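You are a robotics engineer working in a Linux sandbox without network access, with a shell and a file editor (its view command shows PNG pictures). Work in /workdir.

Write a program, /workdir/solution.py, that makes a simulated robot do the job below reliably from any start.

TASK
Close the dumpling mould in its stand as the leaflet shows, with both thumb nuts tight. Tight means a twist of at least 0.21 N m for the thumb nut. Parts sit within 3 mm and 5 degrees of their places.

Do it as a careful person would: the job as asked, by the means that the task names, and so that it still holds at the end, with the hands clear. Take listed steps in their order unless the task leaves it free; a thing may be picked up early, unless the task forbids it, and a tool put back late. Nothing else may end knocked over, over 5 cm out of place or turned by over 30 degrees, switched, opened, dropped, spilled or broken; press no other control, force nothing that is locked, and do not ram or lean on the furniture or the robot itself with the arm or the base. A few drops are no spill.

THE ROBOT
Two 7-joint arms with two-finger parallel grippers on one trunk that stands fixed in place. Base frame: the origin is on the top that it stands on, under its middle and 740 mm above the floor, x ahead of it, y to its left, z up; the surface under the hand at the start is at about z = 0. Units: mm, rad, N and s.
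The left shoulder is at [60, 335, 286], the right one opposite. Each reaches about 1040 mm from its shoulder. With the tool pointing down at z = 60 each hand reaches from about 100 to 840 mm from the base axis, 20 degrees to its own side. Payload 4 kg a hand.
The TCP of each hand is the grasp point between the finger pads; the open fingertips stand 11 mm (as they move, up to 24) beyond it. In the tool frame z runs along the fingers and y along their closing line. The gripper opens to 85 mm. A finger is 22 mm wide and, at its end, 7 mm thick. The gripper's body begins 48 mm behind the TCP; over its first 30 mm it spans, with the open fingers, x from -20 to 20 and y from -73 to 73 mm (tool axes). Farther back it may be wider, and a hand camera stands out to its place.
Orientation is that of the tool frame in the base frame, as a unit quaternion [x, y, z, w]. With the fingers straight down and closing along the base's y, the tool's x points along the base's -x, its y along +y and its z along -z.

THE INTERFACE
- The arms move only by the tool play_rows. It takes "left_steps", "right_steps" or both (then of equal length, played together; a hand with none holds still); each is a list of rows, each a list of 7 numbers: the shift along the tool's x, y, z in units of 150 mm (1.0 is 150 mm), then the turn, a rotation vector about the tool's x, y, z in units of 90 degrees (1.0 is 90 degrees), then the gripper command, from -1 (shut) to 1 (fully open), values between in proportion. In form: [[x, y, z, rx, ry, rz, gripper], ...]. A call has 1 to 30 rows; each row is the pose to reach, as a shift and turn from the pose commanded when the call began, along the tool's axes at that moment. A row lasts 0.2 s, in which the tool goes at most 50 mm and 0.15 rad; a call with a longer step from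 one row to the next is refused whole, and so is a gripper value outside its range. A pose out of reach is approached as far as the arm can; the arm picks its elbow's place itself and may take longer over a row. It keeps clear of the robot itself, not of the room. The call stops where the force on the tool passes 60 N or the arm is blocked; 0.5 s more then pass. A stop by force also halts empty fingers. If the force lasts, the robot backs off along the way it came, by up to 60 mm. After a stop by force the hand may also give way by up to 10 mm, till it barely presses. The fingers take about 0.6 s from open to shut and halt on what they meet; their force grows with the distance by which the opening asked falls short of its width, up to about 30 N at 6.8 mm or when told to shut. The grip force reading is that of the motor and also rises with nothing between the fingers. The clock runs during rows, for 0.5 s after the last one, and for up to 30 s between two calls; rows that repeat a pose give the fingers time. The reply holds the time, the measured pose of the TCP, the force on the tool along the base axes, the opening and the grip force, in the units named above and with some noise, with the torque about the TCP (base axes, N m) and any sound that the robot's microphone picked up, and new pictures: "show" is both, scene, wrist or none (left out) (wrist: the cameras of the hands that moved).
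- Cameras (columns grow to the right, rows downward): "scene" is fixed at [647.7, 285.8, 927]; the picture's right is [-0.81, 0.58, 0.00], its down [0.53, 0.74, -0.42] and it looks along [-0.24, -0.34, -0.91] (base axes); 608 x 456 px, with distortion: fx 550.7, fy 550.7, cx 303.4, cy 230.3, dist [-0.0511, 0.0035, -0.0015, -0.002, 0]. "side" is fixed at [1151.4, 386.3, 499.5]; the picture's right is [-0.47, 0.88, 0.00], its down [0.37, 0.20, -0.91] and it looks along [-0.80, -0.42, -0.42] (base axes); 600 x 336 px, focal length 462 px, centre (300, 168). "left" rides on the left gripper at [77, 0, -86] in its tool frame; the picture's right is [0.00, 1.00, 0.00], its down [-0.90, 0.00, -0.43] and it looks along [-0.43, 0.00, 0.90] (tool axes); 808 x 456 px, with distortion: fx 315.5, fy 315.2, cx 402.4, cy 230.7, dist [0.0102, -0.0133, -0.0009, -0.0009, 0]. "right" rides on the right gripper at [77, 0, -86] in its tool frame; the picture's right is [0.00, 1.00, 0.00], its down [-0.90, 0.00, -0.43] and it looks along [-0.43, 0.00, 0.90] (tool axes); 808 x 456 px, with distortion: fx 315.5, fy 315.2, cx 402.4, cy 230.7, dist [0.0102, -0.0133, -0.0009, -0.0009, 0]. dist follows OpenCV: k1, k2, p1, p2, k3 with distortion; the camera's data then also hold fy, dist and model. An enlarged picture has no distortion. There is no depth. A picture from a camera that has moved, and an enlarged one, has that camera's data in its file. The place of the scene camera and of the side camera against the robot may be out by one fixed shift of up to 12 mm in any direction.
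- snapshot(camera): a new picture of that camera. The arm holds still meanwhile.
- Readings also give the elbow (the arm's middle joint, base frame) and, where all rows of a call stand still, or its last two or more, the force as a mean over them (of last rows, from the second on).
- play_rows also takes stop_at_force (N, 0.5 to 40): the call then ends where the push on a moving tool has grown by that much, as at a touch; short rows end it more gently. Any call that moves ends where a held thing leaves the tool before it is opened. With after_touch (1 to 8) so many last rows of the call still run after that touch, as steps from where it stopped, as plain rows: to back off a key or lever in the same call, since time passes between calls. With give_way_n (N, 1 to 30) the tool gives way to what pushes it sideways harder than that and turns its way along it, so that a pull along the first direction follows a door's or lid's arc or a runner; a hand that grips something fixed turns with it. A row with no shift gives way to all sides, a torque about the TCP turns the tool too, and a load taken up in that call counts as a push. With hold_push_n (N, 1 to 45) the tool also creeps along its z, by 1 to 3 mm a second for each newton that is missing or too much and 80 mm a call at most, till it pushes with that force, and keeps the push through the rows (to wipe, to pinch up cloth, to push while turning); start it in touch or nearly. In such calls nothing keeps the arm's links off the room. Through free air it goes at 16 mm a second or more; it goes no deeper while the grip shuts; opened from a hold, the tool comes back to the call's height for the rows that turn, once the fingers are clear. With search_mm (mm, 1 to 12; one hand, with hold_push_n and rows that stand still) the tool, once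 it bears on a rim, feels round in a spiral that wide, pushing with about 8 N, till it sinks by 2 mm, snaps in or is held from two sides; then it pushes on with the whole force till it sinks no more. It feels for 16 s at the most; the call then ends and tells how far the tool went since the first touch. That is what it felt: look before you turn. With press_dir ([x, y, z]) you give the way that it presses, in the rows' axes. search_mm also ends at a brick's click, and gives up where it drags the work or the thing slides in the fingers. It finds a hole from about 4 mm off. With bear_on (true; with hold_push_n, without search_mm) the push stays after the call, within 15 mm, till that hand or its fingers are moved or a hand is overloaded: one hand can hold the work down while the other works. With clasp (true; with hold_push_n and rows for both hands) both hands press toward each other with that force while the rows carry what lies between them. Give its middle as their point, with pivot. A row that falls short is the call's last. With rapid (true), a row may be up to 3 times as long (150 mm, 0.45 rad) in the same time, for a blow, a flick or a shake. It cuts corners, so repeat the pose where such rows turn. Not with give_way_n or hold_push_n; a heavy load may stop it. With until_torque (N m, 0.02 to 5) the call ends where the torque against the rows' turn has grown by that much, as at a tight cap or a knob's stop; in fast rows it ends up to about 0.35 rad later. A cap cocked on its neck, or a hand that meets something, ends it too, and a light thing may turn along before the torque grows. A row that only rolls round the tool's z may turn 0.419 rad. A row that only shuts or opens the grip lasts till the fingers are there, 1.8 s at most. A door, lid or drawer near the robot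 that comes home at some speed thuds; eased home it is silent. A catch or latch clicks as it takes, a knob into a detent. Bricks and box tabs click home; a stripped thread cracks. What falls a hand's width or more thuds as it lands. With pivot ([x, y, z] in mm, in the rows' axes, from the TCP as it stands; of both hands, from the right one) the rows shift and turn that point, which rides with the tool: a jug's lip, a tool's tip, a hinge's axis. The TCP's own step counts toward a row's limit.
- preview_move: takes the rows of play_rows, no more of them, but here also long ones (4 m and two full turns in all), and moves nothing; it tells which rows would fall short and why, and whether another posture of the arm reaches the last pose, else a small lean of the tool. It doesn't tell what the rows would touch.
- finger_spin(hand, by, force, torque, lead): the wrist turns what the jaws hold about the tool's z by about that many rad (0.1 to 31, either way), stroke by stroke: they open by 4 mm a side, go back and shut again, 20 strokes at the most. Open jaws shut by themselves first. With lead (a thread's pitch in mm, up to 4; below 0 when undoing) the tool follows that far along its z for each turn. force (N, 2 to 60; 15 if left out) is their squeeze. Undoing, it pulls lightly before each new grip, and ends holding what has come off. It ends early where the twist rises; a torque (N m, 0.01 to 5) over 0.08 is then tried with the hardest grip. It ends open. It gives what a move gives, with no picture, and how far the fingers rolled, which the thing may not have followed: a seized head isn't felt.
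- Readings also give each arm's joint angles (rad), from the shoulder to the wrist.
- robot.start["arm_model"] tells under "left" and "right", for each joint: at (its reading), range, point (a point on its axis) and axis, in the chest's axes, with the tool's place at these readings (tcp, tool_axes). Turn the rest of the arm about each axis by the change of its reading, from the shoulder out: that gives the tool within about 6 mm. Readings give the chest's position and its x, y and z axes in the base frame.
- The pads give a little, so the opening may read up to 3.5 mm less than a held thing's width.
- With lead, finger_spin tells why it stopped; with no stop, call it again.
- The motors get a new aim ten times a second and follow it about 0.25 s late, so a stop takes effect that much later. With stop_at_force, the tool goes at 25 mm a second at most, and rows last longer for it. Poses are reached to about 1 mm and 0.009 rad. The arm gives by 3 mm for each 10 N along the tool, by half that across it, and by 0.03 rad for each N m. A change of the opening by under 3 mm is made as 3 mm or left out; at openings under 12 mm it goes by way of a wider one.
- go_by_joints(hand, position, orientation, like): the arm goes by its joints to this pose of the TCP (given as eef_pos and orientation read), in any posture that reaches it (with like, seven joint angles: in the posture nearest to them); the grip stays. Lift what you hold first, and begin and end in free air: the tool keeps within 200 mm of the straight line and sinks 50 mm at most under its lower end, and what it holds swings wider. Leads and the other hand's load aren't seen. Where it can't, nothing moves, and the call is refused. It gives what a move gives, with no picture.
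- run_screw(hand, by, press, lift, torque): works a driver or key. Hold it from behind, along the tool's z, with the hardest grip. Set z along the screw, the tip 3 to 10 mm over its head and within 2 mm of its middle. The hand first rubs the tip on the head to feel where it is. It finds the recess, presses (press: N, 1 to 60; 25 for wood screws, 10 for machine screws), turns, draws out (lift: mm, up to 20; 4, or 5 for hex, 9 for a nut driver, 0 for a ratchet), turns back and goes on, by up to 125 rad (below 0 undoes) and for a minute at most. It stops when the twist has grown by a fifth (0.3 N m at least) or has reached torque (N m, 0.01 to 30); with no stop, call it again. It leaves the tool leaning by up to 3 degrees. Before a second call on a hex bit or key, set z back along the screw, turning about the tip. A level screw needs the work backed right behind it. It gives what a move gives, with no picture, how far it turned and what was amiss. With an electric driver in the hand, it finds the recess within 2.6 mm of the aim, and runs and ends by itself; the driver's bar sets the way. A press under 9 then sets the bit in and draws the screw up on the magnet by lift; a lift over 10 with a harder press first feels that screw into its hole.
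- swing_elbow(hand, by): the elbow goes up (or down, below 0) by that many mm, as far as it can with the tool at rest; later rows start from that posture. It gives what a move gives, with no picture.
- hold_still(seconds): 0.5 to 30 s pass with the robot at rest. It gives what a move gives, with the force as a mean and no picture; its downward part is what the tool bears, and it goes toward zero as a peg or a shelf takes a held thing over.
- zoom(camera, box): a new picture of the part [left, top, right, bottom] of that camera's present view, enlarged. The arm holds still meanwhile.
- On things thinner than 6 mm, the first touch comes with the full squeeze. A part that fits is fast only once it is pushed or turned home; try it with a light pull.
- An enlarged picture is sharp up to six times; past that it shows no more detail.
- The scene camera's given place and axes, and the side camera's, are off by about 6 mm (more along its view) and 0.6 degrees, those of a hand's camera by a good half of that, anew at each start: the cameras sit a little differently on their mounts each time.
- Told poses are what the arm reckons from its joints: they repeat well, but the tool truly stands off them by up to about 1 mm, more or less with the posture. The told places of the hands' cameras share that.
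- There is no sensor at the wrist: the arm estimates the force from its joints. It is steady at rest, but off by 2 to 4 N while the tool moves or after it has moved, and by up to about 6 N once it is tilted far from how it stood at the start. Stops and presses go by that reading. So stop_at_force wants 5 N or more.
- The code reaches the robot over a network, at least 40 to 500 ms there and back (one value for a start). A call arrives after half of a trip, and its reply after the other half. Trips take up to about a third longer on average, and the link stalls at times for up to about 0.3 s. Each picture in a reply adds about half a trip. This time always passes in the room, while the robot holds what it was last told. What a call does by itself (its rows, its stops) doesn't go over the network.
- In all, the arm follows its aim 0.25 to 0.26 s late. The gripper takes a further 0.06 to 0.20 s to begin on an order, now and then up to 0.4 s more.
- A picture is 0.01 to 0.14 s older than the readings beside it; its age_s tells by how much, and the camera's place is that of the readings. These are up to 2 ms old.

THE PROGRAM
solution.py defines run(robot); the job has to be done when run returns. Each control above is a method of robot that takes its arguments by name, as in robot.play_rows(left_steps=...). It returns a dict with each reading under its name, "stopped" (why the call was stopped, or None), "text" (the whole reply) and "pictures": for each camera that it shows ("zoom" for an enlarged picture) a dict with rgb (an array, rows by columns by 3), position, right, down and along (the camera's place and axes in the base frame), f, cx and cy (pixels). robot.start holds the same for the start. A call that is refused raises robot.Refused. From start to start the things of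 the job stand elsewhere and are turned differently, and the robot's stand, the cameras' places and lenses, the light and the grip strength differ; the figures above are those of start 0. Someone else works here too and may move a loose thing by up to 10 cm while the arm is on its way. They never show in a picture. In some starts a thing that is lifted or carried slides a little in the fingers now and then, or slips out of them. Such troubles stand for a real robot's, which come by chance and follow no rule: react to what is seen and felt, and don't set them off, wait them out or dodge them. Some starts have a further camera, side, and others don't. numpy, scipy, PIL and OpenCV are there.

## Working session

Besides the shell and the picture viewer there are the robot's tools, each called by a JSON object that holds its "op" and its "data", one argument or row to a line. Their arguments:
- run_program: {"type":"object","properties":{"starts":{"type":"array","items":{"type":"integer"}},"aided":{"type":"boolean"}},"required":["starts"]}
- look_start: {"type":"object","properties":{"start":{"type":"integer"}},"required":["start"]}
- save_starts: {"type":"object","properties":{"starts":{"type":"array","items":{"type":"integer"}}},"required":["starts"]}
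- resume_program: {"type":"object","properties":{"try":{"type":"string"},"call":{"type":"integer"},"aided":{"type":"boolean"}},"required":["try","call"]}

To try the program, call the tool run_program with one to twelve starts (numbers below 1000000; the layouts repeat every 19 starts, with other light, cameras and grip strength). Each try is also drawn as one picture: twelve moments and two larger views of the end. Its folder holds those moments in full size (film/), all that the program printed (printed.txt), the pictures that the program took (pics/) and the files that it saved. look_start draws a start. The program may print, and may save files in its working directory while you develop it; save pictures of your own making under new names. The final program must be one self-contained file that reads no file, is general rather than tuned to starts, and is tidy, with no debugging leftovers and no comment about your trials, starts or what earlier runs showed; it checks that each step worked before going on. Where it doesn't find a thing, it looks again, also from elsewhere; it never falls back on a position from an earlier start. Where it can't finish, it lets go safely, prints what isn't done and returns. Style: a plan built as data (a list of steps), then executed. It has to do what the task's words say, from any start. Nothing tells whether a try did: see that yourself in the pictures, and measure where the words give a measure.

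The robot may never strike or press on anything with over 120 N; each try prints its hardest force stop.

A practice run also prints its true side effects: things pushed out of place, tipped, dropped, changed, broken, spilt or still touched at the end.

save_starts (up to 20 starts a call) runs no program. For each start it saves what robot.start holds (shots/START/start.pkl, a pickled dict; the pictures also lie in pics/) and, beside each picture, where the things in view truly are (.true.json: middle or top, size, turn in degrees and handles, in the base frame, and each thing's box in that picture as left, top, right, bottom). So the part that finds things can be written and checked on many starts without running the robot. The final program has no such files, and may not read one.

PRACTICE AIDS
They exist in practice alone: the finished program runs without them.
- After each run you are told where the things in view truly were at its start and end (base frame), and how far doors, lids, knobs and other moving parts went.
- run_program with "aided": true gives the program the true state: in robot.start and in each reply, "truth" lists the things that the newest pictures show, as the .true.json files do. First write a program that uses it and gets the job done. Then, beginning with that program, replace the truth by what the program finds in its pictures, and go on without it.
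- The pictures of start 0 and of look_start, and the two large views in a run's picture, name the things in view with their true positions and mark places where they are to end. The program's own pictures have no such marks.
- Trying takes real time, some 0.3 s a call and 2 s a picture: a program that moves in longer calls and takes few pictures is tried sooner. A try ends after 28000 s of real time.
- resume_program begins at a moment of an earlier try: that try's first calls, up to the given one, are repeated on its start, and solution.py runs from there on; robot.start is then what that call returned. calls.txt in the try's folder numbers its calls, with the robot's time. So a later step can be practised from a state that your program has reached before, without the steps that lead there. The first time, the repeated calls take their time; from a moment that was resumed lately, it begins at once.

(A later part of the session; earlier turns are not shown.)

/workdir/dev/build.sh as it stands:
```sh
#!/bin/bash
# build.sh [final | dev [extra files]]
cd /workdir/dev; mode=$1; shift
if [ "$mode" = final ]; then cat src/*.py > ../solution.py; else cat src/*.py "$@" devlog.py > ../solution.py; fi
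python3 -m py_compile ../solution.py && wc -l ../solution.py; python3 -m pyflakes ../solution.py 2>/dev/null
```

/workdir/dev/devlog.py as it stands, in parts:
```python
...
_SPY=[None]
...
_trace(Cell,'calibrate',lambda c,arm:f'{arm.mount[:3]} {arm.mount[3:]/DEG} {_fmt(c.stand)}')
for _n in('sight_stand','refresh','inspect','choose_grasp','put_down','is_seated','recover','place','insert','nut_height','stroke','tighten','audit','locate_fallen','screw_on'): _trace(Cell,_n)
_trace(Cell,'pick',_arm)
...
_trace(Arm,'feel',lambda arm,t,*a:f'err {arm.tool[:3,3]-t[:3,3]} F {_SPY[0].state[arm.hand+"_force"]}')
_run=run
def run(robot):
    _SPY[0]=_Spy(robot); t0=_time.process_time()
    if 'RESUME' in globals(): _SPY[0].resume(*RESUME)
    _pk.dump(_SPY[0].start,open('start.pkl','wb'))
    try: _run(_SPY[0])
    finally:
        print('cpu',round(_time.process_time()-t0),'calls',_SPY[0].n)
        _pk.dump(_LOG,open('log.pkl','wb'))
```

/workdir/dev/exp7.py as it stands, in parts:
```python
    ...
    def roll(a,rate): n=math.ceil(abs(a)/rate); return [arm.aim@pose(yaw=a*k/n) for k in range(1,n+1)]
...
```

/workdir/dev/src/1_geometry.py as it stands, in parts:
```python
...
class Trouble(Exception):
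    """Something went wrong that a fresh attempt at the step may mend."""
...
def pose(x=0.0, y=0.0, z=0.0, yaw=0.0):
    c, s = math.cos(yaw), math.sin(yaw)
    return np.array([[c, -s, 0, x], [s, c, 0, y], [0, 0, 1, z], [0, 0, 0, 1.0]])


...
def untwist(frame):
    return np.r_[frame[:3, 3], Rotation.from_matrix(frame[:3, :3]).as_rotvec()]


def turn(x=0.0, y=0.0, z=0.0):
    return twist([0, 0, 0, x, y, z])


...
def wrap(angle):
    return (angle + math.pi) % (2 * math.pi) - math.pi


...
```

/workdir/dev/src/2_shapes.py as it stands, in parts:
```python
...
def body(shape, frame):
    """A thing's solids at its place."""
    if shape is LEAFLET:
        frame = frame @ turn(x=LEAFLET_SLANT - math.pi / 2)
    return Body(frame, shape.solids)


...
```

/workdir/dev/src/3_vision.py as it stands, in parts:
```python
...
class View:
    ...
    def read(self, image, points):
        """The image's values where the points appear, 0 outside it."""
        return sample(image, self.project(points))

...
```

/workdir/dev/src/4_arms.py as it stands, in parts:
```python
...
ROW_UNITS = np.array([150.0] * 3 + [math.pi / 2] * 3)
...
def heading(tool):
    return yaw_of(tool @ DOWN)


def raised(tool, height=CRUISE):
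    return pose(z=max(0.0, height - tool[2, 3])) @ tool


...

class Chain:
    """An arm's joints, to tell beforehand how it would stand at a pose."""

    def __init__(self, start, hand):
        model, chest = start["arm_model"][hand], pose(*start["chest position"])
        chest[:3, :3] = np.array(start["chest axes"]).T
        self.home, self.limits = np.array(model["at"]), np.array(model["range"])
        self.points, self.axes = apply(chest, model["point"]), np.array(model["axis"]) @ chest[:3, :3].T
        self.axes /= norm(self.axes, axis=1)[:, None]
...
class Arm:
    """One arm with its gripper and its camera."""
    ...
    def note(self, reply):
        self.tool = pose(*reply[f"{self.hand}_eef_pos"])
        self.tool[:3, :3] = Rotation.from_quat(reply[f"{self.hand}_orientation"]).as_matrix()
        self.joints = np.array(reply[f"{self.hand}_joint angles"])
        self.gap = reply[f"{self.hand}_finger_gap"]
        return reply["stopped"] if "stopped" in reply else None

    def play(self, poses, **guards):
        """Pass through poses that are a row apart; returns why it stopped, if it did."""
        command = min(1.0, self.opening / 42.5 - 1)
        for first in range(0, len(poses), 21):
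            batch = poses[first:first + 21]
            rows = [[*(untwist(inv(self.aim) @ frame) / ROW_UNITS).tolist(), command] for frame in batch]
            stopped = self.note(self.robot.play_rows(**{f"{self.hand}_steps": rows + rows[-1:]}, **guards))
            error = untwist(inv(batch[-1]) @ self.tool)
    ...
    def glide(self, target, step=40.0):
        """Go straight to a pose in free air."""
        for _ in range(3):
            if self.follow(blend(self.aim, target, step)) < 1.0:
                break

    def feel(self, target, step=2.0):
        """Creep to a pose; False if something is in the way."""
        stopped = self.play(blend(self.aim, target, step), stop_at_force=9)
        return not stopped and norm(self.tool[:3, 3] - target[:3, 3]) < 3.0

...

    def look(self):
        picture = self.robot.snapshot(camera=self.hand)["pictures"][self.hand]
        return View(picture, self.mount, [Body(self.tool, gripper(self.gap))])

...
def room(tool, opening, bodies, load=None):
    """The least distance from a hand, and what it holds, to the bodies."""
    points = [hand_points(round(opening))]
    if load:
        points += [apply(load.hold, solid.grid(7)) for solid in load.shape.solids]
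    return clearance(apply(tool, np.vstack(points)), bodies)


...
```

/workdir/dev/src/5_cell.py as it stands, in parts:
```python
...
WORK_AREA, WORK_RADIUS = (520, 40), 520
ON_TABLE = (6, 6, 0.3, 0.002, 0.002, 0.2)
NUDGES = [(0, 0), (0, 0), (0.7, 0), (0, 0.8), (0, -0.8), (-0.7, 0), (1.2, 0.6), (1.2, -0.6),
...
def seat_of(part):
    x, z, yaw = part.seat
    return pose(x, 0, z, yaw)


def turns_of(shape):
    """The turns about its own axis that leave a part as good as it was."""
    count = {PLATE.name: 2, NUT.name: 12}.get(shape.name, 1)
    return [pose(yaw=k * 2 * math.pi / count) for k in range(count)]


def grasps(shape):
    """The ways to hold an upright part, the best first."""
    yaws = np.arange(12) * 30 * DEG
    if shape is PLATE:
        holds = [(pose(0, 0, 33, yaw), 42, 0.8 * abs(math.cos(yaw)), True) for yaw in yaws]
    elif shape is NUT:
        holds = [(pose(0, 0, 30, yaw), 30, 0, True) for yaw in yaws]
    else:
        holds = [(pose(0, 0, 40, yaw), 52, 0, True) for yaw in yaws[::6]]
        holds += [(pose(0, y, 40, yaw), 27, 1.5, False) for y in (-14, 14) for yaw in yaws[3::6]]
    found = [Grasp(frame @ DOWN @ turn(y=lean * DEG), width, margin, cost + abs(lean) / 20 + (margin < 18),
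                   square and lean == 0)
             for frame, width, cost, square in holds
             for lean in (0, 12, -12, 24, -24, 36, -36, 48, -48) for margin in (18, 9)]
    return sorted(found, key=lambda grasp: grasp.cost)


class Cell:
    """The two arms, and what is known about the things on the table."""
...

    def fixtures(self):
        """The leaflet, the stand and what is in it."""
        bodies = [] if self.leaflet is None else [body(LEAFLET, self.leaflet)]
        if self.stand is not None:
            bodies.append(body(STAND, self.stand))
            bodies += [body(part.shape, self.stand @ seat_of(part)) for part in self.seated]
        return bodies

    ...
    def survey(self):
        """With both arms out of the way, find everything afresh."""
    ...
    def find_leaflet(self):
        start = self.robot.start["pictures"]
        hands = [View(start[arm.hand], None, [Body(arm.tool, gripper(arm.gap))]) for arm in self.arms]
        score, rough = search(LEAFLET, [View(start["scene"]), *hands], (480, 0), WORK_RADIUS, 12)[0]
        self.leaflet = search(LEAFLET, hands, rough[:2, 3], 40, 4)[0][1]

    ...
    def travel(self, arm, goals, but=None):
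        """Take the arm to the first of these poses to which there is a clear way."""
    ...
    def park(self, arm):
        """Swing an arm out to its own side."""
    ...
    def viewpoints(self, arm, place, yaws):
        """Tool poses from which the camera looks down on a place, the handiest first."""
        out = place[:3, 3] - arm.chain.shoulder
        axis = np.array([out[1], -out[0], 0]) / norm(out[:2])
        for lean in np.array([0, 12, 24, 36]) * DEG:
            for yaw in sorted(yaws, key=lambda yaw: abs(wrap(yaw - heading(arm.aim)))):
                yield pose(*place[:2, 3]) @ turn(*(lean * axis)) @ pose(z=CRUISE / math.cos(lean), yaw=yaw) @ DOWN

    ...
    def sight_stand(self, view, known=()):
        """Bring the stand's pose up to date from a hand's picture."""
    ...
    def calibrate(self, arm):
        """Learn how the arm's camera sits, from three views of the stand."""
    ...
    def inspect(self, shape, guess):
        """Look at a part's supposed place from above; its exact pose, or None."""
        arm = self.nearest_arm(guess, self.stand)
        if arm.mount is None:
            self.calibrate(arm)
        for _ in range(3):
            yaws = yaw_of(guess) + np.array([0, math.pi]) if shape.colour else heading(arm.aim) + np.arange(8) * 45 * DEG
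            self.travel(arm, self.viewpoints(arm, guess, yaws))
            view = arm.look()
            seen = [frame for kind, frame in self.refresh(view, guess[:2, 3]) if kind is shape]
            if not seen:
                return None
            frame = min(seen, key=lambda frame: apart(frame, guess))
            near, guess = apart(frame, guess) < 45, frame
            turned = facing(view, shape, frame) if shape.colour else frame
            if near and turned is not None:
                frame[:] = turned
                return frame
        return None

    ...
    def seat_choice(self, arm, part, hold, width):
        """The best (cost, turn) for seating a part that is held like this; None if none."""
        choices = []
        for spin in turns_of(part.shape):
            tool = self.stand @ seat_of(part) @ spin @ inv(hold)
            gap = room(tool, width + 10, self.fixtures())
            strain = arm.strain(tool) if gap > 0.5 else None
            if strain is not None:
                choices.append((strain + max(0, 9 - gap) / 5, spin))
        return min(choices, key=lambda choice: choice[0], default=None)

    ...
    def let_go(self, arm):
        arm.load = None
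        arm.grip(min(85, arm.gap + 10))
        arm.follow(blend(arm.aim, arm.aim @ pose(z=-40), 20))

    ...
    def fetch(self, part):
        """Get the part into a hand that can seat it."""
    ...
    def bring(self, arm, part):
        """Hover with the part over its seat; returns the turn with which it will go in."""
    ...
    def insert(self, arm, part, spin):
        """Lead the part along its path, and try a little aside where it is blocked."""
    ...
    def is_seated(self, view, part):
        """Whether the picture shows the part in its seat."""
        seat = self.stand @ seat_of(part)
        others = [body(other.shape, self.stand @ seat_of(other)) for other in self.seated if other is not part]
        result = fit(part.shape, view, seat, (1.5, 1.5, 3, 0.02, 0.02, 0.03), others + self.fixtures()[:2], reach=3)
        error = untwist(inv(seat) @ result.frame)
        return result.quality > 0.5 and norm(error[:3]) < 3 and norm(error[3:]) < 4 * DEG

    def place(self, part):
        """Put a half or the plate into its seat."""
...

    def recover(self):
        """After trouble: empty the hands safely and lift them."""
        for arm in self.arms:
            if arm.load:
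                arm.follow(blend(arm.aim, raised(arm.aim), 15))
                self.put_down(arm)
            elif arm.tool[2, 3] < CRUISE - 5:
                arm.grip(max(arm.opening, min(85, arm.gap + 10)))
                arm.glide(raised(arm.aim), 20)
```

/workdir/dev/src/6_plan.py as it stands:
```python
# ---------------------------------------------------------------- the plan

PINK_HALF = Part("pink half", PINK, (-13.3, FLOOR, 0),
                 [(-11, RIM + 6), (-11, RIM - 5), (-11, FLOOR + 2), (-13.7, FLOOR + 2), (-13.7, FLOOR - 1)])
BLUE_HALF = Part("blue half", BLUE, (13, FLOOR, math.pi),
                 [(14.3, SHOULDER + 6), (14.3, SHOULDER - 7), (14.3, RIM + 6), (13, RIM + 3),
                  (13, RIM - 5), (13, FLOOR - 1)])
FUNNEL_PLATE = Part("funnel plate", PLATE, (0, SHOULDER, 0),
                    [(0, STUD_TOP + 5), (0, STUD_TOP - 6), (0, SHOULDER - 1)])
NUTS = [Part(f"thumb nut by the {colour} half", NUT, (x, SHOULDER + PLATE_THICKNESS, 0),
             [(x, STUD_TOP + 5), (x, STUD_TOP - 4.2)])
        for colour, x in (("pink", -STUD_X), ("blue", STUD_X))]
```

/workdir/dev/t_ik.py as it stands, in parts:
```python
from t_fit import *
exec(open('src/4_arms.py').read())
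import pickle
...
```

{"op": "resume_program", "data": {
  "try": "013_start16",
  "call": 248,
  "aided": true
}}

```text
start 16: the program ran to its end; ended at 539 s after 91 calls; force stops 0; side effects: none; picture: runs/014_start16/film.png
truly, at the start (base frame, mm): mould stand middle [426.0, 44.0, 41.0], turned 102.0 degrees; pink mould half middle [406.0, 225.0, 26.0], turned -173.0 degrees; blue mould half middle [406.0, -126.0, 26.0], turned -26.0 degrees; funnel plate middle [449.0, 370.0, 16.0], turned 4.0 degrees; thumb nut middle [227.0, 68.0, 9.0], turned -22.0 degrees; thumb nut middle [285.0, 79.0, 9.0], turned 94.0 degrees; leaflet middle [663.0, 114.0, 133.0], turned -94.0 degrees
truly, at the end (base frame, mm): mould stand middle [426.0, 42.0, 41.0], turned 101.0 degrees; pink mould half middle [428.0, 30.0, 40.0], turned 101.0 degrees; blue mould half middle [423.0, 55.0, 40.0], turned -79.0 degrees; funnel plate middle [426.0, 42.0, 82.0], turned 100.0 degrees; thumb nut middle [227.0, 68.0, 9.0], turned -22.0 degrees; thumb nut middle [436.0, -9.0, 80.0], turned 102.0 degrees; leaflet middle [663.0, 114.0, 133.0], turned -94.0 degrees
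0.4 rate 3 turned 3.9 stopped True t0 -0.16 t1 -0.55 F [1.3, 0.8, -0.7] [435.8, -7.7, 99.8]
z 100 g 0 thr 0.5 rate 3 turned 6.6 stopped True t0 0.0 t1 -0.11 F [1.2, 0.7, 1.2] [436.4, -7.9, 100.5]
z 100 g 0 thr 0.6 rate 3 turned 29.9 stopped False t0 -0.26 t1 0.22 F [-0.9, -0.7, 0.0] [436.3, -7.8, 100.5]
[([426.0, 43.0, 41.0], 101.0), ([436.0, -8.0, 80.0], 104.0)]
z 104 g 0 thr 0.3 rate 3 turned 1.2 stopped True t0 -0.11 t1 -0.35 F [-0.2, 1.4, -0.2] [437.1, -8.4, 104.2]
z 104 g 0 thr 0.4 rate 3 turned 10.2 stopped True t0 -0.21 t1 -0.38 F [0.1, -1.0, 0.5] [436.6, -8.0, 103.9]
z 104 g 0 thr 0.5 rate 3 turned 29.6 stopped False t0 0.05 t1 0.27 F [-2.6, -1.0, 1.9] [436.2, -7.7, 104.0]
z 104 g 0 thr 0.6 rate 3 turned 8.3 stopped True t0 -0.26 t1 -0.33 F [-1.1, 1.4, 1.5] [435.9, -7.5, 104.2]
[([426.0, 43.0, 41.0], 101.0), ([436.0, -8.0, 80.0], 103.0)]
z 106 g 0 thr 0.3 rate 3 turned 2.0 stopped True t0 -0.05 t1 -0.54 F [-0.2, 0.9, -0.4] [436.3, -7.9, 106.8]
z 106 g 0 thr 0.4 rate 3 turned 2.9 stopped True t0 -0.26 t1 -0.5 F [-0.2, 1.6, 0.3] [436.6, -7.8, 105.7]
z 106 g 0 thr 0.5 rate 3 turned 4.0 stopped True t0 -0.34 t1 -0.25 F [-1.9, 0.8, 0.1] [436.0, -7.8, 106.2]
z 106 g 0 thr 0.6 rate 3 turned 29.5 stopped False t0 -0.22 t1 0.19 F [-2.8, -2.7, 1.3] [436.6, -8.0, 105.9]
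[([426.0, 43.0, 41.0], 101.0), ([436.0, -8.0, 80.0], 103.0)]
z 108 g 0 thr 0.3 rate 3 turned 2.4 stopped True t0 -0.09 t1 -0.41 F [1.7, 1.6, 0.8] [436.7, -8.0, 108.2]
z 108 g 0 thr 0.4 rate 3 turned 21.7 stopped True t0 0.03 t1 -0.29 F [0.2, 0.0, -0.1] [436.0, -8.0, 108.2]
z 108 g 0 thr 0.5 rate 3 turned 29.6 stopped False t0 -0.07 t1 0.26 F [-0.6, -1.9, -0.2] [436.2, -8.0, 108.4]
z 108 g 0 thr 0.6 rate 3 turned 29.4 stopped False t0 0.04 t1 -0.12 F [-1.9, -3.2, 0.4] [436.2, -8.3, 108.3]
[([426.0, 42.0, 41.0], 101.0), ([436.0, -9.0, 80.0], 102.0)]
z 102 g 39 thr 0.15 rate 3 turned 6.4 stopped True t0 -0.13 t1 -0.05 F [0.5, -0.4, -0.1] [437.9, -5.3, 101.5]
z 102 g 39 thr 0.15 rate 3 turned 29.9 stopped False t0 0.01 t1 0.02 F [1.3, 1.8, 0.5] [436.7, -7.4, 101.5]
z 102 g 39 thr 0.2 rate 3 turned 9.0 stopped True t0 -0.19 t1 -0.2 F [-1.0, -0.5, 0.1] [436.3, -6.9, 101.7]
z 102 g 39 thr 0.2 rate 3 turned 29.9 stopped False t0 -0.11 t1 -0.06 F [0.3, 1.2, 1.0] [436.7, -6.9, 101.8]
z 102 g 39 thr 0.25 rate 3 turned 29.7 stopped False t0 -0.06 t1 0.04 F [-0.3, 1.6, -0.7] [435.8, -6.4, 102.0]
z 102 g 39 thr 0.25 rate 3 turned 29.8 stopped False t0 -0.03 t1 -0.16 F [-0.4, 2.2, -0.6] [436.8, -7.2, 102.4]
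```

```bash
cd /workdir; cat runs/014*/printed.txt | cut -c1-160
```

```text
[([426.0, 44.0, 41.0], 102.0), ([436.0, -7.0, 80.0], 111.0)]
z 102 g 0 thr 0.3 rate 3 turned 1.1 stopped True t0 0.13 t1 -0.51 F [0.2, -1.2, 0.1] [436.4, -7.2, 102.4]
z 102 g 0 thr 0.3 rate 3 turned 1.4 stopped True t0 -0.07 t1 -0.32 F [0.7, 0.6, -0.2] [436.4, -7.2, 102.4]
z 102 g 0 thr 0.4 rate 3 turned 44.3 stopped False t0 -0.1 t1 0.19 F [-0.6, 1.4, -0.2] [436.6, -7.3, 102.3]
z 102 g 0 thr 0.4 rate 3 turned 7.7 stopped True t0 -0.19 t1 -0.29 F [-0.5, 0.9, 0.3] [436.6, -7.3, 101.6]
z 102 g 0 thr 0.5 rate 3 turned 33.6 stopped True t0 -0.15 t1 -0.17 F [-0.5, 1.7, 1.2] [436.7, -7.3, 101.6]
z 102 g 0 thr 0.5 rate 3 turned 37.5 stopped True t0 -0.19 t1 -0.19 F [-0.8, 1.1, 0.9] [436.5, -7.3, 102.1]
z 102 g 0 thr 0.6 rate 3 turned 9.2 stopped True t0 -0.12 t1 -0.26 F [-1.0, 1.9, -0.3] [436.8, -7.5, 102.1]
z 102 g 0 thr 0.6 rate 3 turned 44.2 stopped False t0 0.06 t1 0.16 F [-0.7, 1.0, 3.2] [436.6, -7.4, 102.1]
z 102 g 0 thr 0.7 rate 3 turned 44.4 stopped False t0 -0.2 t1 0.31 F [-0.2, -0.5, 1.9] [437.2, -7.6, 102.4]
z 102 g 0 thr 0.7 rate 3 turned 44.0 stopped False t0 0.07 t1 0.48 F [-1.8, -0.4, 0.6] [436.6, -7.5, 102.6]
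[([426.0, 44.0, 41.0], 102.0), ([436.0, -7.0, 80.0], 106.0)]
z 102 g 0 thr 0.3 rate 15 turned 3.3 stopped True t0 -0.08 t1 -0.36 F [-1.5, 0.7, 0.6] [437.5, -7.6, 102.1]
z 102 g 0 thr 0.3 rate 15 turned 36.2 stopped True t0 -0.06 t1 -0.36 F [-2.4, 2.4, 1.0] [437.2, -7.5, 101.9]
z 102 g 0 thr 0.4 rate 15 turned 13.1 stopped True t0 -0.02 t1 -0.2 F [-4.0, 2.6, 0.0] [437.0, -7.7, 101.8]
z 102 g 0 thr 0.4 rate 15 turned 38.0 stopped True t0 -0.12 t1 -0.39 F [-2.4, 1.2, 1.0] [437.4, -8.1, 102.8]
z 102 g 0 thr 0.5 rate 15 turned 44.6 stopped False t0 -0.04 t1 0.23 F [-1.4, -0.3, -0.4] [436.6, -7.9, 102.2]
z 102 g 0 thr 0.5 rate 15 turned 44.3 stopped False t0 -0.1 t1 0.14 F [-1.1, 0.7, 1.5] [436.8, -7.6, 102.9]
z 102 g 0 thr 0.6 rate 15 turned 18.7 stopped True t0 -0.25 t1 -0.55 F [-2.3, 2.1, 1.5] [437.2, -8.1, 103.3]
z 102 g 0 thr 0.6 rate 15 turned 44.8 stopped False t0 -0.09 t1 0.26 F [-2.6, -1.8, -0.4] [437.7, -8.2, 102.3]
z 102 g 0 thr 0.7 rate 15 turned 44.1 stopped False t0 -0.17 t1 0.33 F [0.7, -0.2, 1.1] [437.0, -8.0, 103.4]
z 102 g 0 thr 0.7 rate 15 turned 44.3 stopped False t0 -0.07 t1 0.36 F [-2.7, -2.0, 0.1] [437.3, -8.0, 102.9]
[([426.0, 43.0, 41.0], 102.0), ([436.0, -8.0, 80.0], 104.0)]
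z 100 g 0 thr 0.3 rate 3 turned 2.0 stopped True t0 -0.25 t1 -0.38 F [1.8, 1.3, -0.3] [437.4, -8.2, 101.1]
z 100 g 0 thr 0.4 rate 3 turned 3.9 stopped True t0 -0.16 t1 -0.55 F [1.3, 0.8, -0.7] [435.8, -7.7, 99.8]
z 100 g 0 thr 0.5 rate 3 turned 6.6 stopped True t0 0.0 t1 -0.11 F [1.2, 0.7, 1.2] [436.4, -7.9, 100.5]
z 100 g 0 thr 0.6 rate 3 turned 29.9 stopped False t0 -0.26 t1 0.22 F [-0.9, -0.7, 0.0] [436.3, -7.8, 100.5]
[([426.0, 43.0, 41.0], 101.0), ([436.0, -8.0, 80.0], 104.0)]
z 104 g 0 thr 0.3 rate 3 turned 1.2 stopped True t0 -0.11 t1 -0.35 F [-0.2, 1.4, -0.2] [437.1, -8.4, 104.2]
z 104 g 0 thr 0.4 rate 3 turned 10.2 stopped True t0 -0.21 t1 -0.38 F [0.1, -1.0, 0.5] [436.6, -8.0, 103.9]
z 104 g 0 thr 0.5 rate 3 turned 29.6 stopped False t0 0.05 t1 0.27 F [-2.6, -1.0, 1.9] [436.2, -7.7, 104.0]
z 104 g 0 thr 0.6 rate 3 turned 8.3 stopped True t0 -0.26 t1 -0.33 F [-1.1, 1.4, 1.5] [435.9, -7.5, 104.2]
[([426.0, 43.0, 41.0], 101.0), ([436.0, -8.0, 80.0], 103.0)]
z 106 g 0 thr 0.3 rate 3 turned 2.0 stopped True t0 -0.05 t1 -0.54 F [-0.2, 0.9, -0.4] [436.3, -7.9, 106.8]
z 106 g 0 thr 0.4 rate 3 turned 2.9 stopped True t0 -0.26 t1 -0.5 F [-0.2, 1.6, 0.3] [436.6, -7.8, 105.7]
z 106 g 0 thr 0.5 rate 3 turned 4.0 stopped True t0 -0.34 t1 -0.25 F [-1.9, 0.8, 0.1] [436.0, -7.8, 106.2]
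z 106 g 0 thr 0.6 rate 3 turned 29.5 stopped False t0 -0.22 t1 0.19 F [-2.8, -2.7, 1.3] [436.6, -8.0, 105.9]
[([426.0, 43.0, 41.0], 101.0), ([436.0, -8.0, 80.0], 103.0)]
z 108 g 0 thr 0.3 rate 3 turned 2.4 stopped True t0 -0.09 t1 -0.41 F [1.7, 1.6, 0.8] [436.7, -8.0, 108.2]
z 108 g 0 thr 0.4 rate 3 turned 21.7 stopped True t0 0.03 t1 -0.29 F [0.2, 0.0, -0.1] [436.0, -8.0, 108.2]
z 108 g 0 thr 0.5 rate 3 turned 29.6 stopped False t0 -0.07 t1 0.26 F [-0.6, -1.9, -0.2] [436.2, -8.0, 108.4]
z 108 g 0 thr 0.6 rate 3 turned 29.4 stopped False t0 0.04 t1 -0.12 F [-1.9, -3.2, 0.4] [436.2, -8.3, 108.3]
[([426.0, 42.0, 41.0], 101.0), ([436.0, -9.0, 80.0], 102.0)]
z 102 g 39 thr 0.15 rate 3 turned 6.4 stopped True t0 -0.13 t1 -0.05 F [0.5, -0.4, -0.1] [437.9, -5.3, 101.5]
z 102 g 39 thr 0.15 rate 3 turned 29.9 stopped False t0 0.01 t1 0.02 F [1.3, 1.8, 0.5] [436.7, -7.4, 101.5]
z 102 g 39 thr 0.2 rate 3 turned 9.0 stopped True t0 -0.19 t1 -0.2 F [-1.0, -0.5, 0.1] [436.3, -6.9, 101.7]
z 102 g 39 thr 0.2 rate 3 turned 29.9 stopped False t0 -0.11 t1 -0.06 F [0.3, 1.2, 1.0] [436.7, -6.9, 101.8]
z 102 g 39 thr 0.25 rate 3 turned 29.7 stopped False t0 -0.06 t1 0.04 F [-0.3, 1.6, -0.7] [435.8, -6.4, 102.0]
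z 102 g 39 thr 0.25 rate 3 turned 29.8 stopped False t0 -0.03 t1 -0.16 F [-0.4, 2.2, -0.6] [436.8, -7.2, 102.4]
```

```bash
cd /workdir/dev; python3 - <<'EOF'
import re
def sub(path, old, new, count=1):
    s=open(path).read(); assert old in s, (path, old); open(path,'w').write(s.replace(old,new,count))
A='src/4_arms.py'
sub(A,'''        self.gap = reply[f"{self.hand}_finger_gap"]
        return reply["stopped"] if "stopped" in reply else None

    def play(self, poses, **guards):
        """Pass through poses that are a row apart; returns why it stopped, if it did."""
        command = min(1.0, self.opening / 42.5 - 1)
        for first in range(0, len(poses), 21):
            batch = poses[first:first + 21]
            rows = [[*(untwist(inv(self.aim) @ frame) / ROW_UNITS).tolist(), command] for frame in batch]
''','''        self.gap, self.torque = reply[f"{self.hand}_finger_gap"], reply[f"{self.hand}_ft_torque"][2]
        return reply.get("stopped")

    def play(self, poses, openings=None, **guards):
        """Pass through poses that are a row apart; returns why it stopped, if it did."""
        openings = openings or [self.opening] * len(poses)
        self.opening = openings[-1]
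        for first in range(0, len(poses), 21):
            batch = poses[first:first + 21]
            rows = [[*(untwist(inv(self.aim) @ frame) / ROW_UNITS).tolist(), min(1.0, opening / 42.5 - 1)]
                    for frame, opening in zip(batch, openings[first:])]
''')
sub(A,'''    def look(self):''','''    def roll(self, angle, **guards):
        """Turn the tool about its own axis; returns why it stopped, if it did."""
        return self.play(rolls(self.aim, angle), **guards)

    def regrip(self, target, width):
        """Let go of a nut, roll back to the target and take hold again."""
        poses = [self.aim, *rolls(self.aim, wrap(heading(self.aim) - heading(target))), target]
        if self.play(poses + [target], [width + 9] * len(poses) + [0]) or abs(self.gap - width) > 2.5:
            raise Trouble("the fingers missed the nut")

    def look(self):''')
sub(A,'''class Chain:''','''def rolls(tool, angle):
    count = max(1, math.ceil(abs(angle) / 0.4))
    return [tool @ pose(yaw=angle * k / count) for k in range(1, count + 1)]


class Chain:''')
C='src/5_cell.py'
sub(C,'''def turns_of(shape):
    """The turns about its own axis that leave a part as good as it was."""
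    count = {PLATE.name: 2, NUT.name: 12}.get(shape.name, 1)
    return [pose(yaw=k * 2 * math.pi / count) for k in range(count)]
''','''def turns_of(shape, hold):
    """The turns about its own axis with which a held part may go into its seat."""
    if shape is NUT:
        return [pose(yaw=side + STROKE / 2 - heading(inv(hold))) for side in (0, math.pi)]
    return [np.eye(4), HALF_TURN] if shape is PLATE else [np.eye(4)]
''')
sub(C,'''ON_TABLE =''','''PITCH, STROKE, TIGHT = 1.25, 110 * DEG, 0.21
NUT_WIDTH, NUT_GRIP = 30, 30
ON_TABLE =''')
sub(C,"holds = [(pose(0, 0, 30, yaw), 30, 0, True) for yaw in yaws]","holds = [(pose(0, 0, NUT_GRIP, yaw), NUT_WIDTH, 0, True) for yaw in yaws]")
sub(C,'''        for spin in turns_of(part.shape):
            tool = self.stand @ seat_of(part) @ spin @ inv(hold)
            gap = room(tool, width + 10, self.fixtures())
            strain = arm.strain(tool) if gap > 0.5 else None
            if strain is not None:
                choices.append((strain + max(0, 9 - gap) / 5, spin))
''','''        others = self.fixtures(but=part)
        for spin in turns_of(part.shape, hold):
            tool = self.stand @ seat_of(part) @ spin @ inv(hold)
            tools = [tool, *rolls(tool, STROKE)] if part.shape is NUT else [tool]
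            gap = min(room(tool, width + 9, others) for tool in tools)
            strains = [arm.strain(tools[k]) if gap > 0.5 else None for k in {0, len(tools) - 1}]
            if None not in strains:
                choices.append((max(strains) + max(0, 9 - gap) / 5, spin))
''')
sub(C,'''    def fixtures(self):
        """The leaflet, the stand and what is in it."""''','''    def fixtures(self, but=None):
        """The leaflet, the stand and what is in it."""''')
sub(C,"for part in self.seated]\n        return bodies","for part in self.seated if part is not but]\n        return bodies")
sub(C,'''        others = [body(other.shape, self.stand @ seat_of(other)) for other in self.seated if other is not part]
        result = fit(part.shape, view, seat, (1.5, 1.5, 3, 0.02, 0.02, 0.03), others + self.fixtures()[:2], reach=3)
''','''        result = fit(part.shape, view, seat, (1.5, 1.5, 3, 0.02, 0.02, 0.03), self.fixtures(but=part), reach=3)
''')
sub(C,'''        """Tool poses from which the camera looks down on a place, the handiest first."""''','''        """Tool poses from which the camera looks down on a place."""''')
sub(C,"for yaw in sorted(yaws, key=lambda yaw: abs(wrap(yaw - heading(arm.aim)))):","for yaw in yaws:")
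sub(C,'''            self.travel(arm, self.viewpoints(arm, guess, yaws))''','''            yaws = sorted(yaws, key=lambda yaw: abs(wrap(yaw - heading(arm.aim))))
            self.travel(arm, self.viewpoints(arm, guess, yaws))''')
sub(C,'''    def recover(self):''','''    # ------------------------------------------------------------ the nuts

    def nut_height(self, arm, part):
        """Look at a stud; how far above its seat the nut on it stands."""
        view = arm.look()
        self.sight_stand(view)
        seat = self.stand @ seat_of(part)
        result = max((fit(NUT, view, seat @ pose(z=z), (0.3, 0.3, 3, 0.01, 0.01, 0.001), self.fixtures(but=part), 2.5)
                      for z in (0, 4, 8)), key=lambda result: result.quality)
        x, y, height = (inv(seat) @ result.frame)[:3, 3]
        if result.quality < 0.5 or math.hypot(x, y) > 2 or not -2 < height < 11:
            self.seated.remove(part)
            raise Trouble(f"the {part.name} is not on its stud")
        return height

    def start_nut(self, part):
        """Set a nut on its stud and give it a first turn."""
        arm = self.fetch(part)
        self.insert(arm, part, self.bring(arm, part))
        arm.roll(STROKE)
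        self.let_go(arm)
        self.seated.append(part)
        arm.glide(raised(arm.aim))
        self.nut_height(arm, part)

    def reach_nut(self, part):
        """Put open fingers round a nut on its stud; returns the arm, its pose at the seat, and the height."""
        hold = inv(pose(z=NUT_GRIP) @ DOWN)
        choices = [(choice[0] + (arm is not self.active), arm, choice[1]) for arm in self.arms
                   for choice in [self.seat_choice(arm, part, hold, NUT_WIDTH)] if choice]
        if not choices:
            raise Trouble(f"the {part.name} is out of reach")
        _, arm, spin = min(choices, key=lambda choice: choice[0])
        if arm.mount is None:
            self.calibrate(arm)
        arm.opening = NUT_WIDTH + 9
        self.travel(arm, [raised(self.stand @ seat_of(part) @ spin @ inv(hold))])
        height = self.nut_height(arm, part)
        seat = self.stand @ seat_of(part) @ spin @ inv(hold)
        arm.glide(pose(z=height + 14) @ seat, 15)
        if not arm.feel(pose(z=height) @ seat, step=5):
            raise Trouble(f"the fingers met something beside the {part.name}")
        return arm, seat, height

    def tighten(self, part):
        """Run a nut down stroke by stroke, then wring it till the pads slip."""
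        arm, seat, height = self.reach_nut(part)
        idle, loaded, halts = [], [], 0
        for _ in range(45):
            arm.regrip(pose(z=max(0.0, height)) @ seat, NUT_WIDTH)
            idle.append(arm.torque)
            if loaded or halts > 2 or (halts and height < 1.5) or height < -1.2:
                for _ in range(8):
                    arm.roll(0.035)
                    loaded.append(arm.torque)
                twist = np.mean(loaded) - np.mean(idle)
                if len(loaded) >= 40 or (len(loaded) >= 16 and twist > 1.2 * TIGHT):
                    break
                if twist < 0.5 * TIGHT:
                    loaded, halts, height = [], 0, max(height, -0.6)
            else:
                halts = halts + 1 if arm.roll(STROKE, until_torque=0.28) else 0
                height -= PITCH * wrap(heading(seat) - heading(arm.tool)) / (2 * math.pi)
        self.let_go(arm)
        arm.glide(raised(arm.aim))
        if self.nut_height(arm, part) > 1.5:
            raise Trouble(f"the {part.name} has not come down on the plate")
        if not loaded or twist < TIGHT:
            raise Trouble(f"the {part.name} does not take the full twist")
        print(f"The {part.name} is tight at {twist:.2f} N m.")
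        self.tight.append(part)

    # ------------------------------------------------------------ beginning and end

    def begin(self, _):
        self.find_leaflet()
        self.survey()

    def withdraw(self):
        for arm in self.arms:
            self.park(arm)

    def recover(self):''')
open('src/6_plan.py','a').write('''
PARTS = [PINK_HALF, BLUE_HALF, FUNNEL_PLATE, *NUTS]

# A step is done once its part is in the cell's list named by record; it waits for its needs to be seated.
Step = namedtuple("Step", "task action part record needs")

PLAN = [
    Step("put the pink half in the stand", Cell.place, PINK_HALF, "seated", []),
    Step("slide the blue half down beside it", Cell.place, BLUE_HALF, "seated", [PINK_HALF]),
    Step("lay the funnel plate on", Cell.place, FUNNEL_PLATE, "seated", [PINK_HALF, BLUE_HALF]),
    Step("start the first thumb nut", Cell.start_nut, NUTS[0], "seated", [FUNNEL_PLATE]),
    Step("start the second thumb nut", Cell.start_nut, NUTS[1], "seated", [FUNNEL_PLATE]),
    Step("tighten the first thumb nut", Cell.tighten, NUTS[0], "tight", [NUTS[0]]),
    Step("tighten the second thumb nut", Cell.tighten, NUTS[1], "tight", [NUTS[1]]),
]
ATTEMPTS = 4


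def run(robot):
    cell = Cell(robot, PARTS)
    troubles = (Trouble, robot.Refused)
    attempts = {step.task: 0 for step in PLAN}

    def undone():
        return [step for step in PLAN if step.part not in getattr(cell, step.record)]

    cell.begin(None)
    while True:
        ready = [step for step in undone()
                 if attempts[step.task] < ATTEMPTS and all(part in cell.seated for part in step.needs)]
        if not ready:
            break
        step = ready[0]
        attempts[step.task] += 1
        try:
            step.action(cell, step.part)
        except troubles as trouble:
            print(f"Could not {step.task}: {trouble}.")
            try:
                cell.recover()
            except troubles as trouble:
                print(f"Could not recover: {trouble}.")
    cell.withdraw()
    for step in undone():
        print(f"Not done: {step.task}.")
''')
sub('devlog.py',"'stroke','tighten','audit','locate_fallen','screw_on'","'tighten','audit','locate_fallen','start_nut'")
sub('devlog.py',"_run=run","""_roll=Arm.roll
def _r(arm,angle,**k):
    h=heading(arm.tool); t=arm.torque; r=_roll(arm,angle,**k)
    if abs(angle)>.1: print(f'    roll {wrap(h-heading(arm.tool))/DEG:.0f} z {arm.tool[2,3]:.1f} T {t} {arm.torque} F {_SPY[0].state[arm.hand+"_force"]} q7 {arm.joints[6]:.2f}')
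    else: print(f'    T {arm.torque}',end='')
    return r
Arm.roll=_r
_run=run""")
sub('devlog.py',"""    try: _run(_SPY[0])
    finally:""","""    import contextlib, io, sys
    out=open('trace.txt','w',buffering=1)
    try:
        with contextlib.redirect_stdout(out): _run(_SPY[0])
    finally:
        out.close(); print(''.join(l for l in open('trace.txt') if not l.startswith(' ')),end='')""")
EOF
./build.sh dev
```

```text
1405 ../solution.py
```

{"op": "run_program", "data": {
  "starts": [0,1,2,3],
  "aided": true
}}

```text
start 0: the program ran to its end; ended at 898 s after 561 calls; force stops 0; side effects: none; picture: runs/015_start0/film.png
truly, at the start (base frame, mm): mould stand middle [545.0, 20.0, 41.0], turned 73.0 degrees; pink mould half middle [711.0, 18.0, 26.0], turned 73.0 degrees; blue mould half middle [402.0, 8.0, 26.0], turned -103.0 degrees; funnel plate middle [613.0, -150.0, 16.0], turned 179.0 degrees; thumb nut middle [355.0, -93.0, 9.0], turned -91.0 degrees; thumb nut middle [318.0, -29.0, 9.0], turned 61.0 degrees; leaflet middle [444.0, -324.0, 133.0], turned -176.0 degrees
truly, at the end (base frame, mm): mould stand middle [545.0, 19.0, 41.0], turned 73.0 degrees; pink mould half middle [541.0, 7.0, 40.0], turned 73.0 degrees; blue mould half middle [549.0, 32.0, 40.0], turned -108.0 degrees; funnel plate middle [545.0, 19.0, 82.0], turned 72.0 degrees; thumb nut middle [529.0, -31.0, 80.0], turned -19.0 degrees; thumb nut middle [560.0, 69.0, 80.0], turned -103.0 degrees; leaflet middle [444.0, -324.0, 133.0], turned -176.0 degrees
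Could not tighten the first thumb nut: the thumb nut by the pink half does not take the full twist.
Could not tighten the first thumb nut: the thumb nut by the pink half does not take the full twist.
Could not tighten the first thumb nut: the thumb nut by the pink half does not take the full twist.
Could not tighten the first thumb nut: the thumb nut by the pink half does not take the full twist.
The thumb nut by the blue half is tight at 0.22 N m.
Not done: tighten the first thumb nut.
cpu 23 calls 561

start 1: the program ran to its end; ended at 621 s after 344 calls; force stops 0; side effects: none; picture: runs/015_start1/film.png
truly, at the start (base frame, mm): mould stand middle [278.0, 51.0, 41.0], turned -109.0 degrees; pink mould half middle [247.0, 301.0, 26.0], turned -153.0 degrees; blue mould half middle [384.0, 194.0, 26.0], turned -72.0 degrees; funnel plate middle [345.0, 446.0, 16.0], turned 82.0 degrees; thumb nut middle [265.0, -204.0, 9.0], turned 109.0 degrees; thumb nut middle [456.0, 65.0, 9.0], turned 79.0 degrees; leaflet middle [627.0, 182.0, 133.0], turned -92.0 degrees
truly, at the end (base frame, mm): mould stand middle [277.0, 51.0, 41.0], turned -108.0 degrees; pink mould half middle [281.0, 63.0, 40.0], turned -108.0 degrees; blue mould half middle [274.0, 39.0, 40.0], turned 72.0 degrees; funnel plate middle [277.0, 51.0, 82.0], turned 72.0 degrees; thumb nut middle [261.0, 2.0, 80.0], turned 145.0 degrees; thumb nut middle [294.0, 100.0, 80.0], turned 125.0 degrees
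The thumb nut by the pink half is tight at 0.28 N m.
Could not tighten the second thumb nut: the thumb nut by the blue half does not take the full twist.
The thumb nut by the blue half is tight at 0.25 N m.
cpu 16 calls 344

start 2: the program ran to its end; ended at 500 s after 274 calls; force stops 0; side effects: none; picture: runs/015_start2/film.png
truly, at the start (base frame, mm): mould stand middle [272.0, 78.0, 41.0], turned 156.0 degrees; pink mould half middle [374.0, 215.0, 26.0], turned -143.0 degrees; blue mould half middle [460.0, -106.0, 26.0], turned 53.0 degrees; funnel plate middle [444.0, 397.0, 16.0], turned -167.0 degrees; thumb nut middle [468.0, 106.0, 9.0], turned -77.0 degrees; thumb nut middle [533.0, 36.0, 9.0], turned -175.0 degrees; leaflet middle [678.0, 132.0, 133.0], turned -92.0 degrees
truly, at the end (base frame, mm): mould stand middle [272.0, 78.0, 41.0], turned 156.0 degrees; pink mould half middle [283.0, 73.0, 40.0], turned 156.0 degrees; blue mould half middle [260.0, 83.0, 40.0], turned -24.0 degrees; funnel plate middle [272.0, 78.0, 82.0], turned -24.0 degrees; thumb nut middle [320.0, 57.0, 80.0], turned -35.0 degrees; thumb nut middle [225.0, 99.0, 80.0], turned -17.0 degrees
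Could not start the first thumb nut: the stand is not where it was.
The thumb nut by the pink half is tight at 0.25 N m.
The thumb nut by the blue half is tight at 0.25 N m.
cpu 17 calls 274

start 3: the program ran to its end; ended at 80 s after 38 calls; force stops 0; side effects: none; picture: runs/015_start3/film.png
truly, at the start (base frame, mm): mould stand middle [460.0, 40.0, 41.0], turned -147.0 degrees; pink mould half middle [630.0, 107.0, 26.0], turned 120.0 degrees; blue mould half middle [224.0, -7.0, 26.0], turned 23.0 degrees; funnel plate middle [672.0, -104.0, 16.0], turned 26.0 degrees; thumb nut middle [279.0, -67.0, 9.0], turned -90.0 degrees; thumb nut middle [305.0, -186.0, 9.0], turned -116.0 degrees; leaflet middle [435.0, -339.0, 133.0], turned -179.0 degrees
truly, at the end (base frame, mm): mould stand middle [460.0, 40.0, 41.0], turned -147.0 degrees; pink mould half middle [530.0, 67.0, 40.0], turned 177.0 degrees; blue mould half middle [224.0, -7.0, 26.0], turned 23.0 degrees; funnel plate middle [672.0, -104.0, 16.0], turned 26.0 degrees; thumb nut middle [279.0, -67.0, 9.0], turned -90.0 degrees; thumb nut middle [305.0, -186.0, 9.0], turned -116.0 degrees; leaflet middle [435.0, -339.0, 133.0], turned -179.0 degrees
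Could not put the pink half in the stand: the pink half slipped out of the fingers.
Could not put the pink half in the stand: the pink half can't be found.
Could not put the pink half in the stand: the pink half can't be found.
Could not put the pink half in the stand: the pink half can't be found.
Not done: put the pink half in the stand.
Not done: slide the blue half down beside it.
Not done: lay the funnel plate on.
Not done: start the first thumb nut.
Not done: start the second thumb nut.
Not done: tighten the first thumb nut.
Not done: tighten the second thumb nut.
cpu 5 calls 38
```

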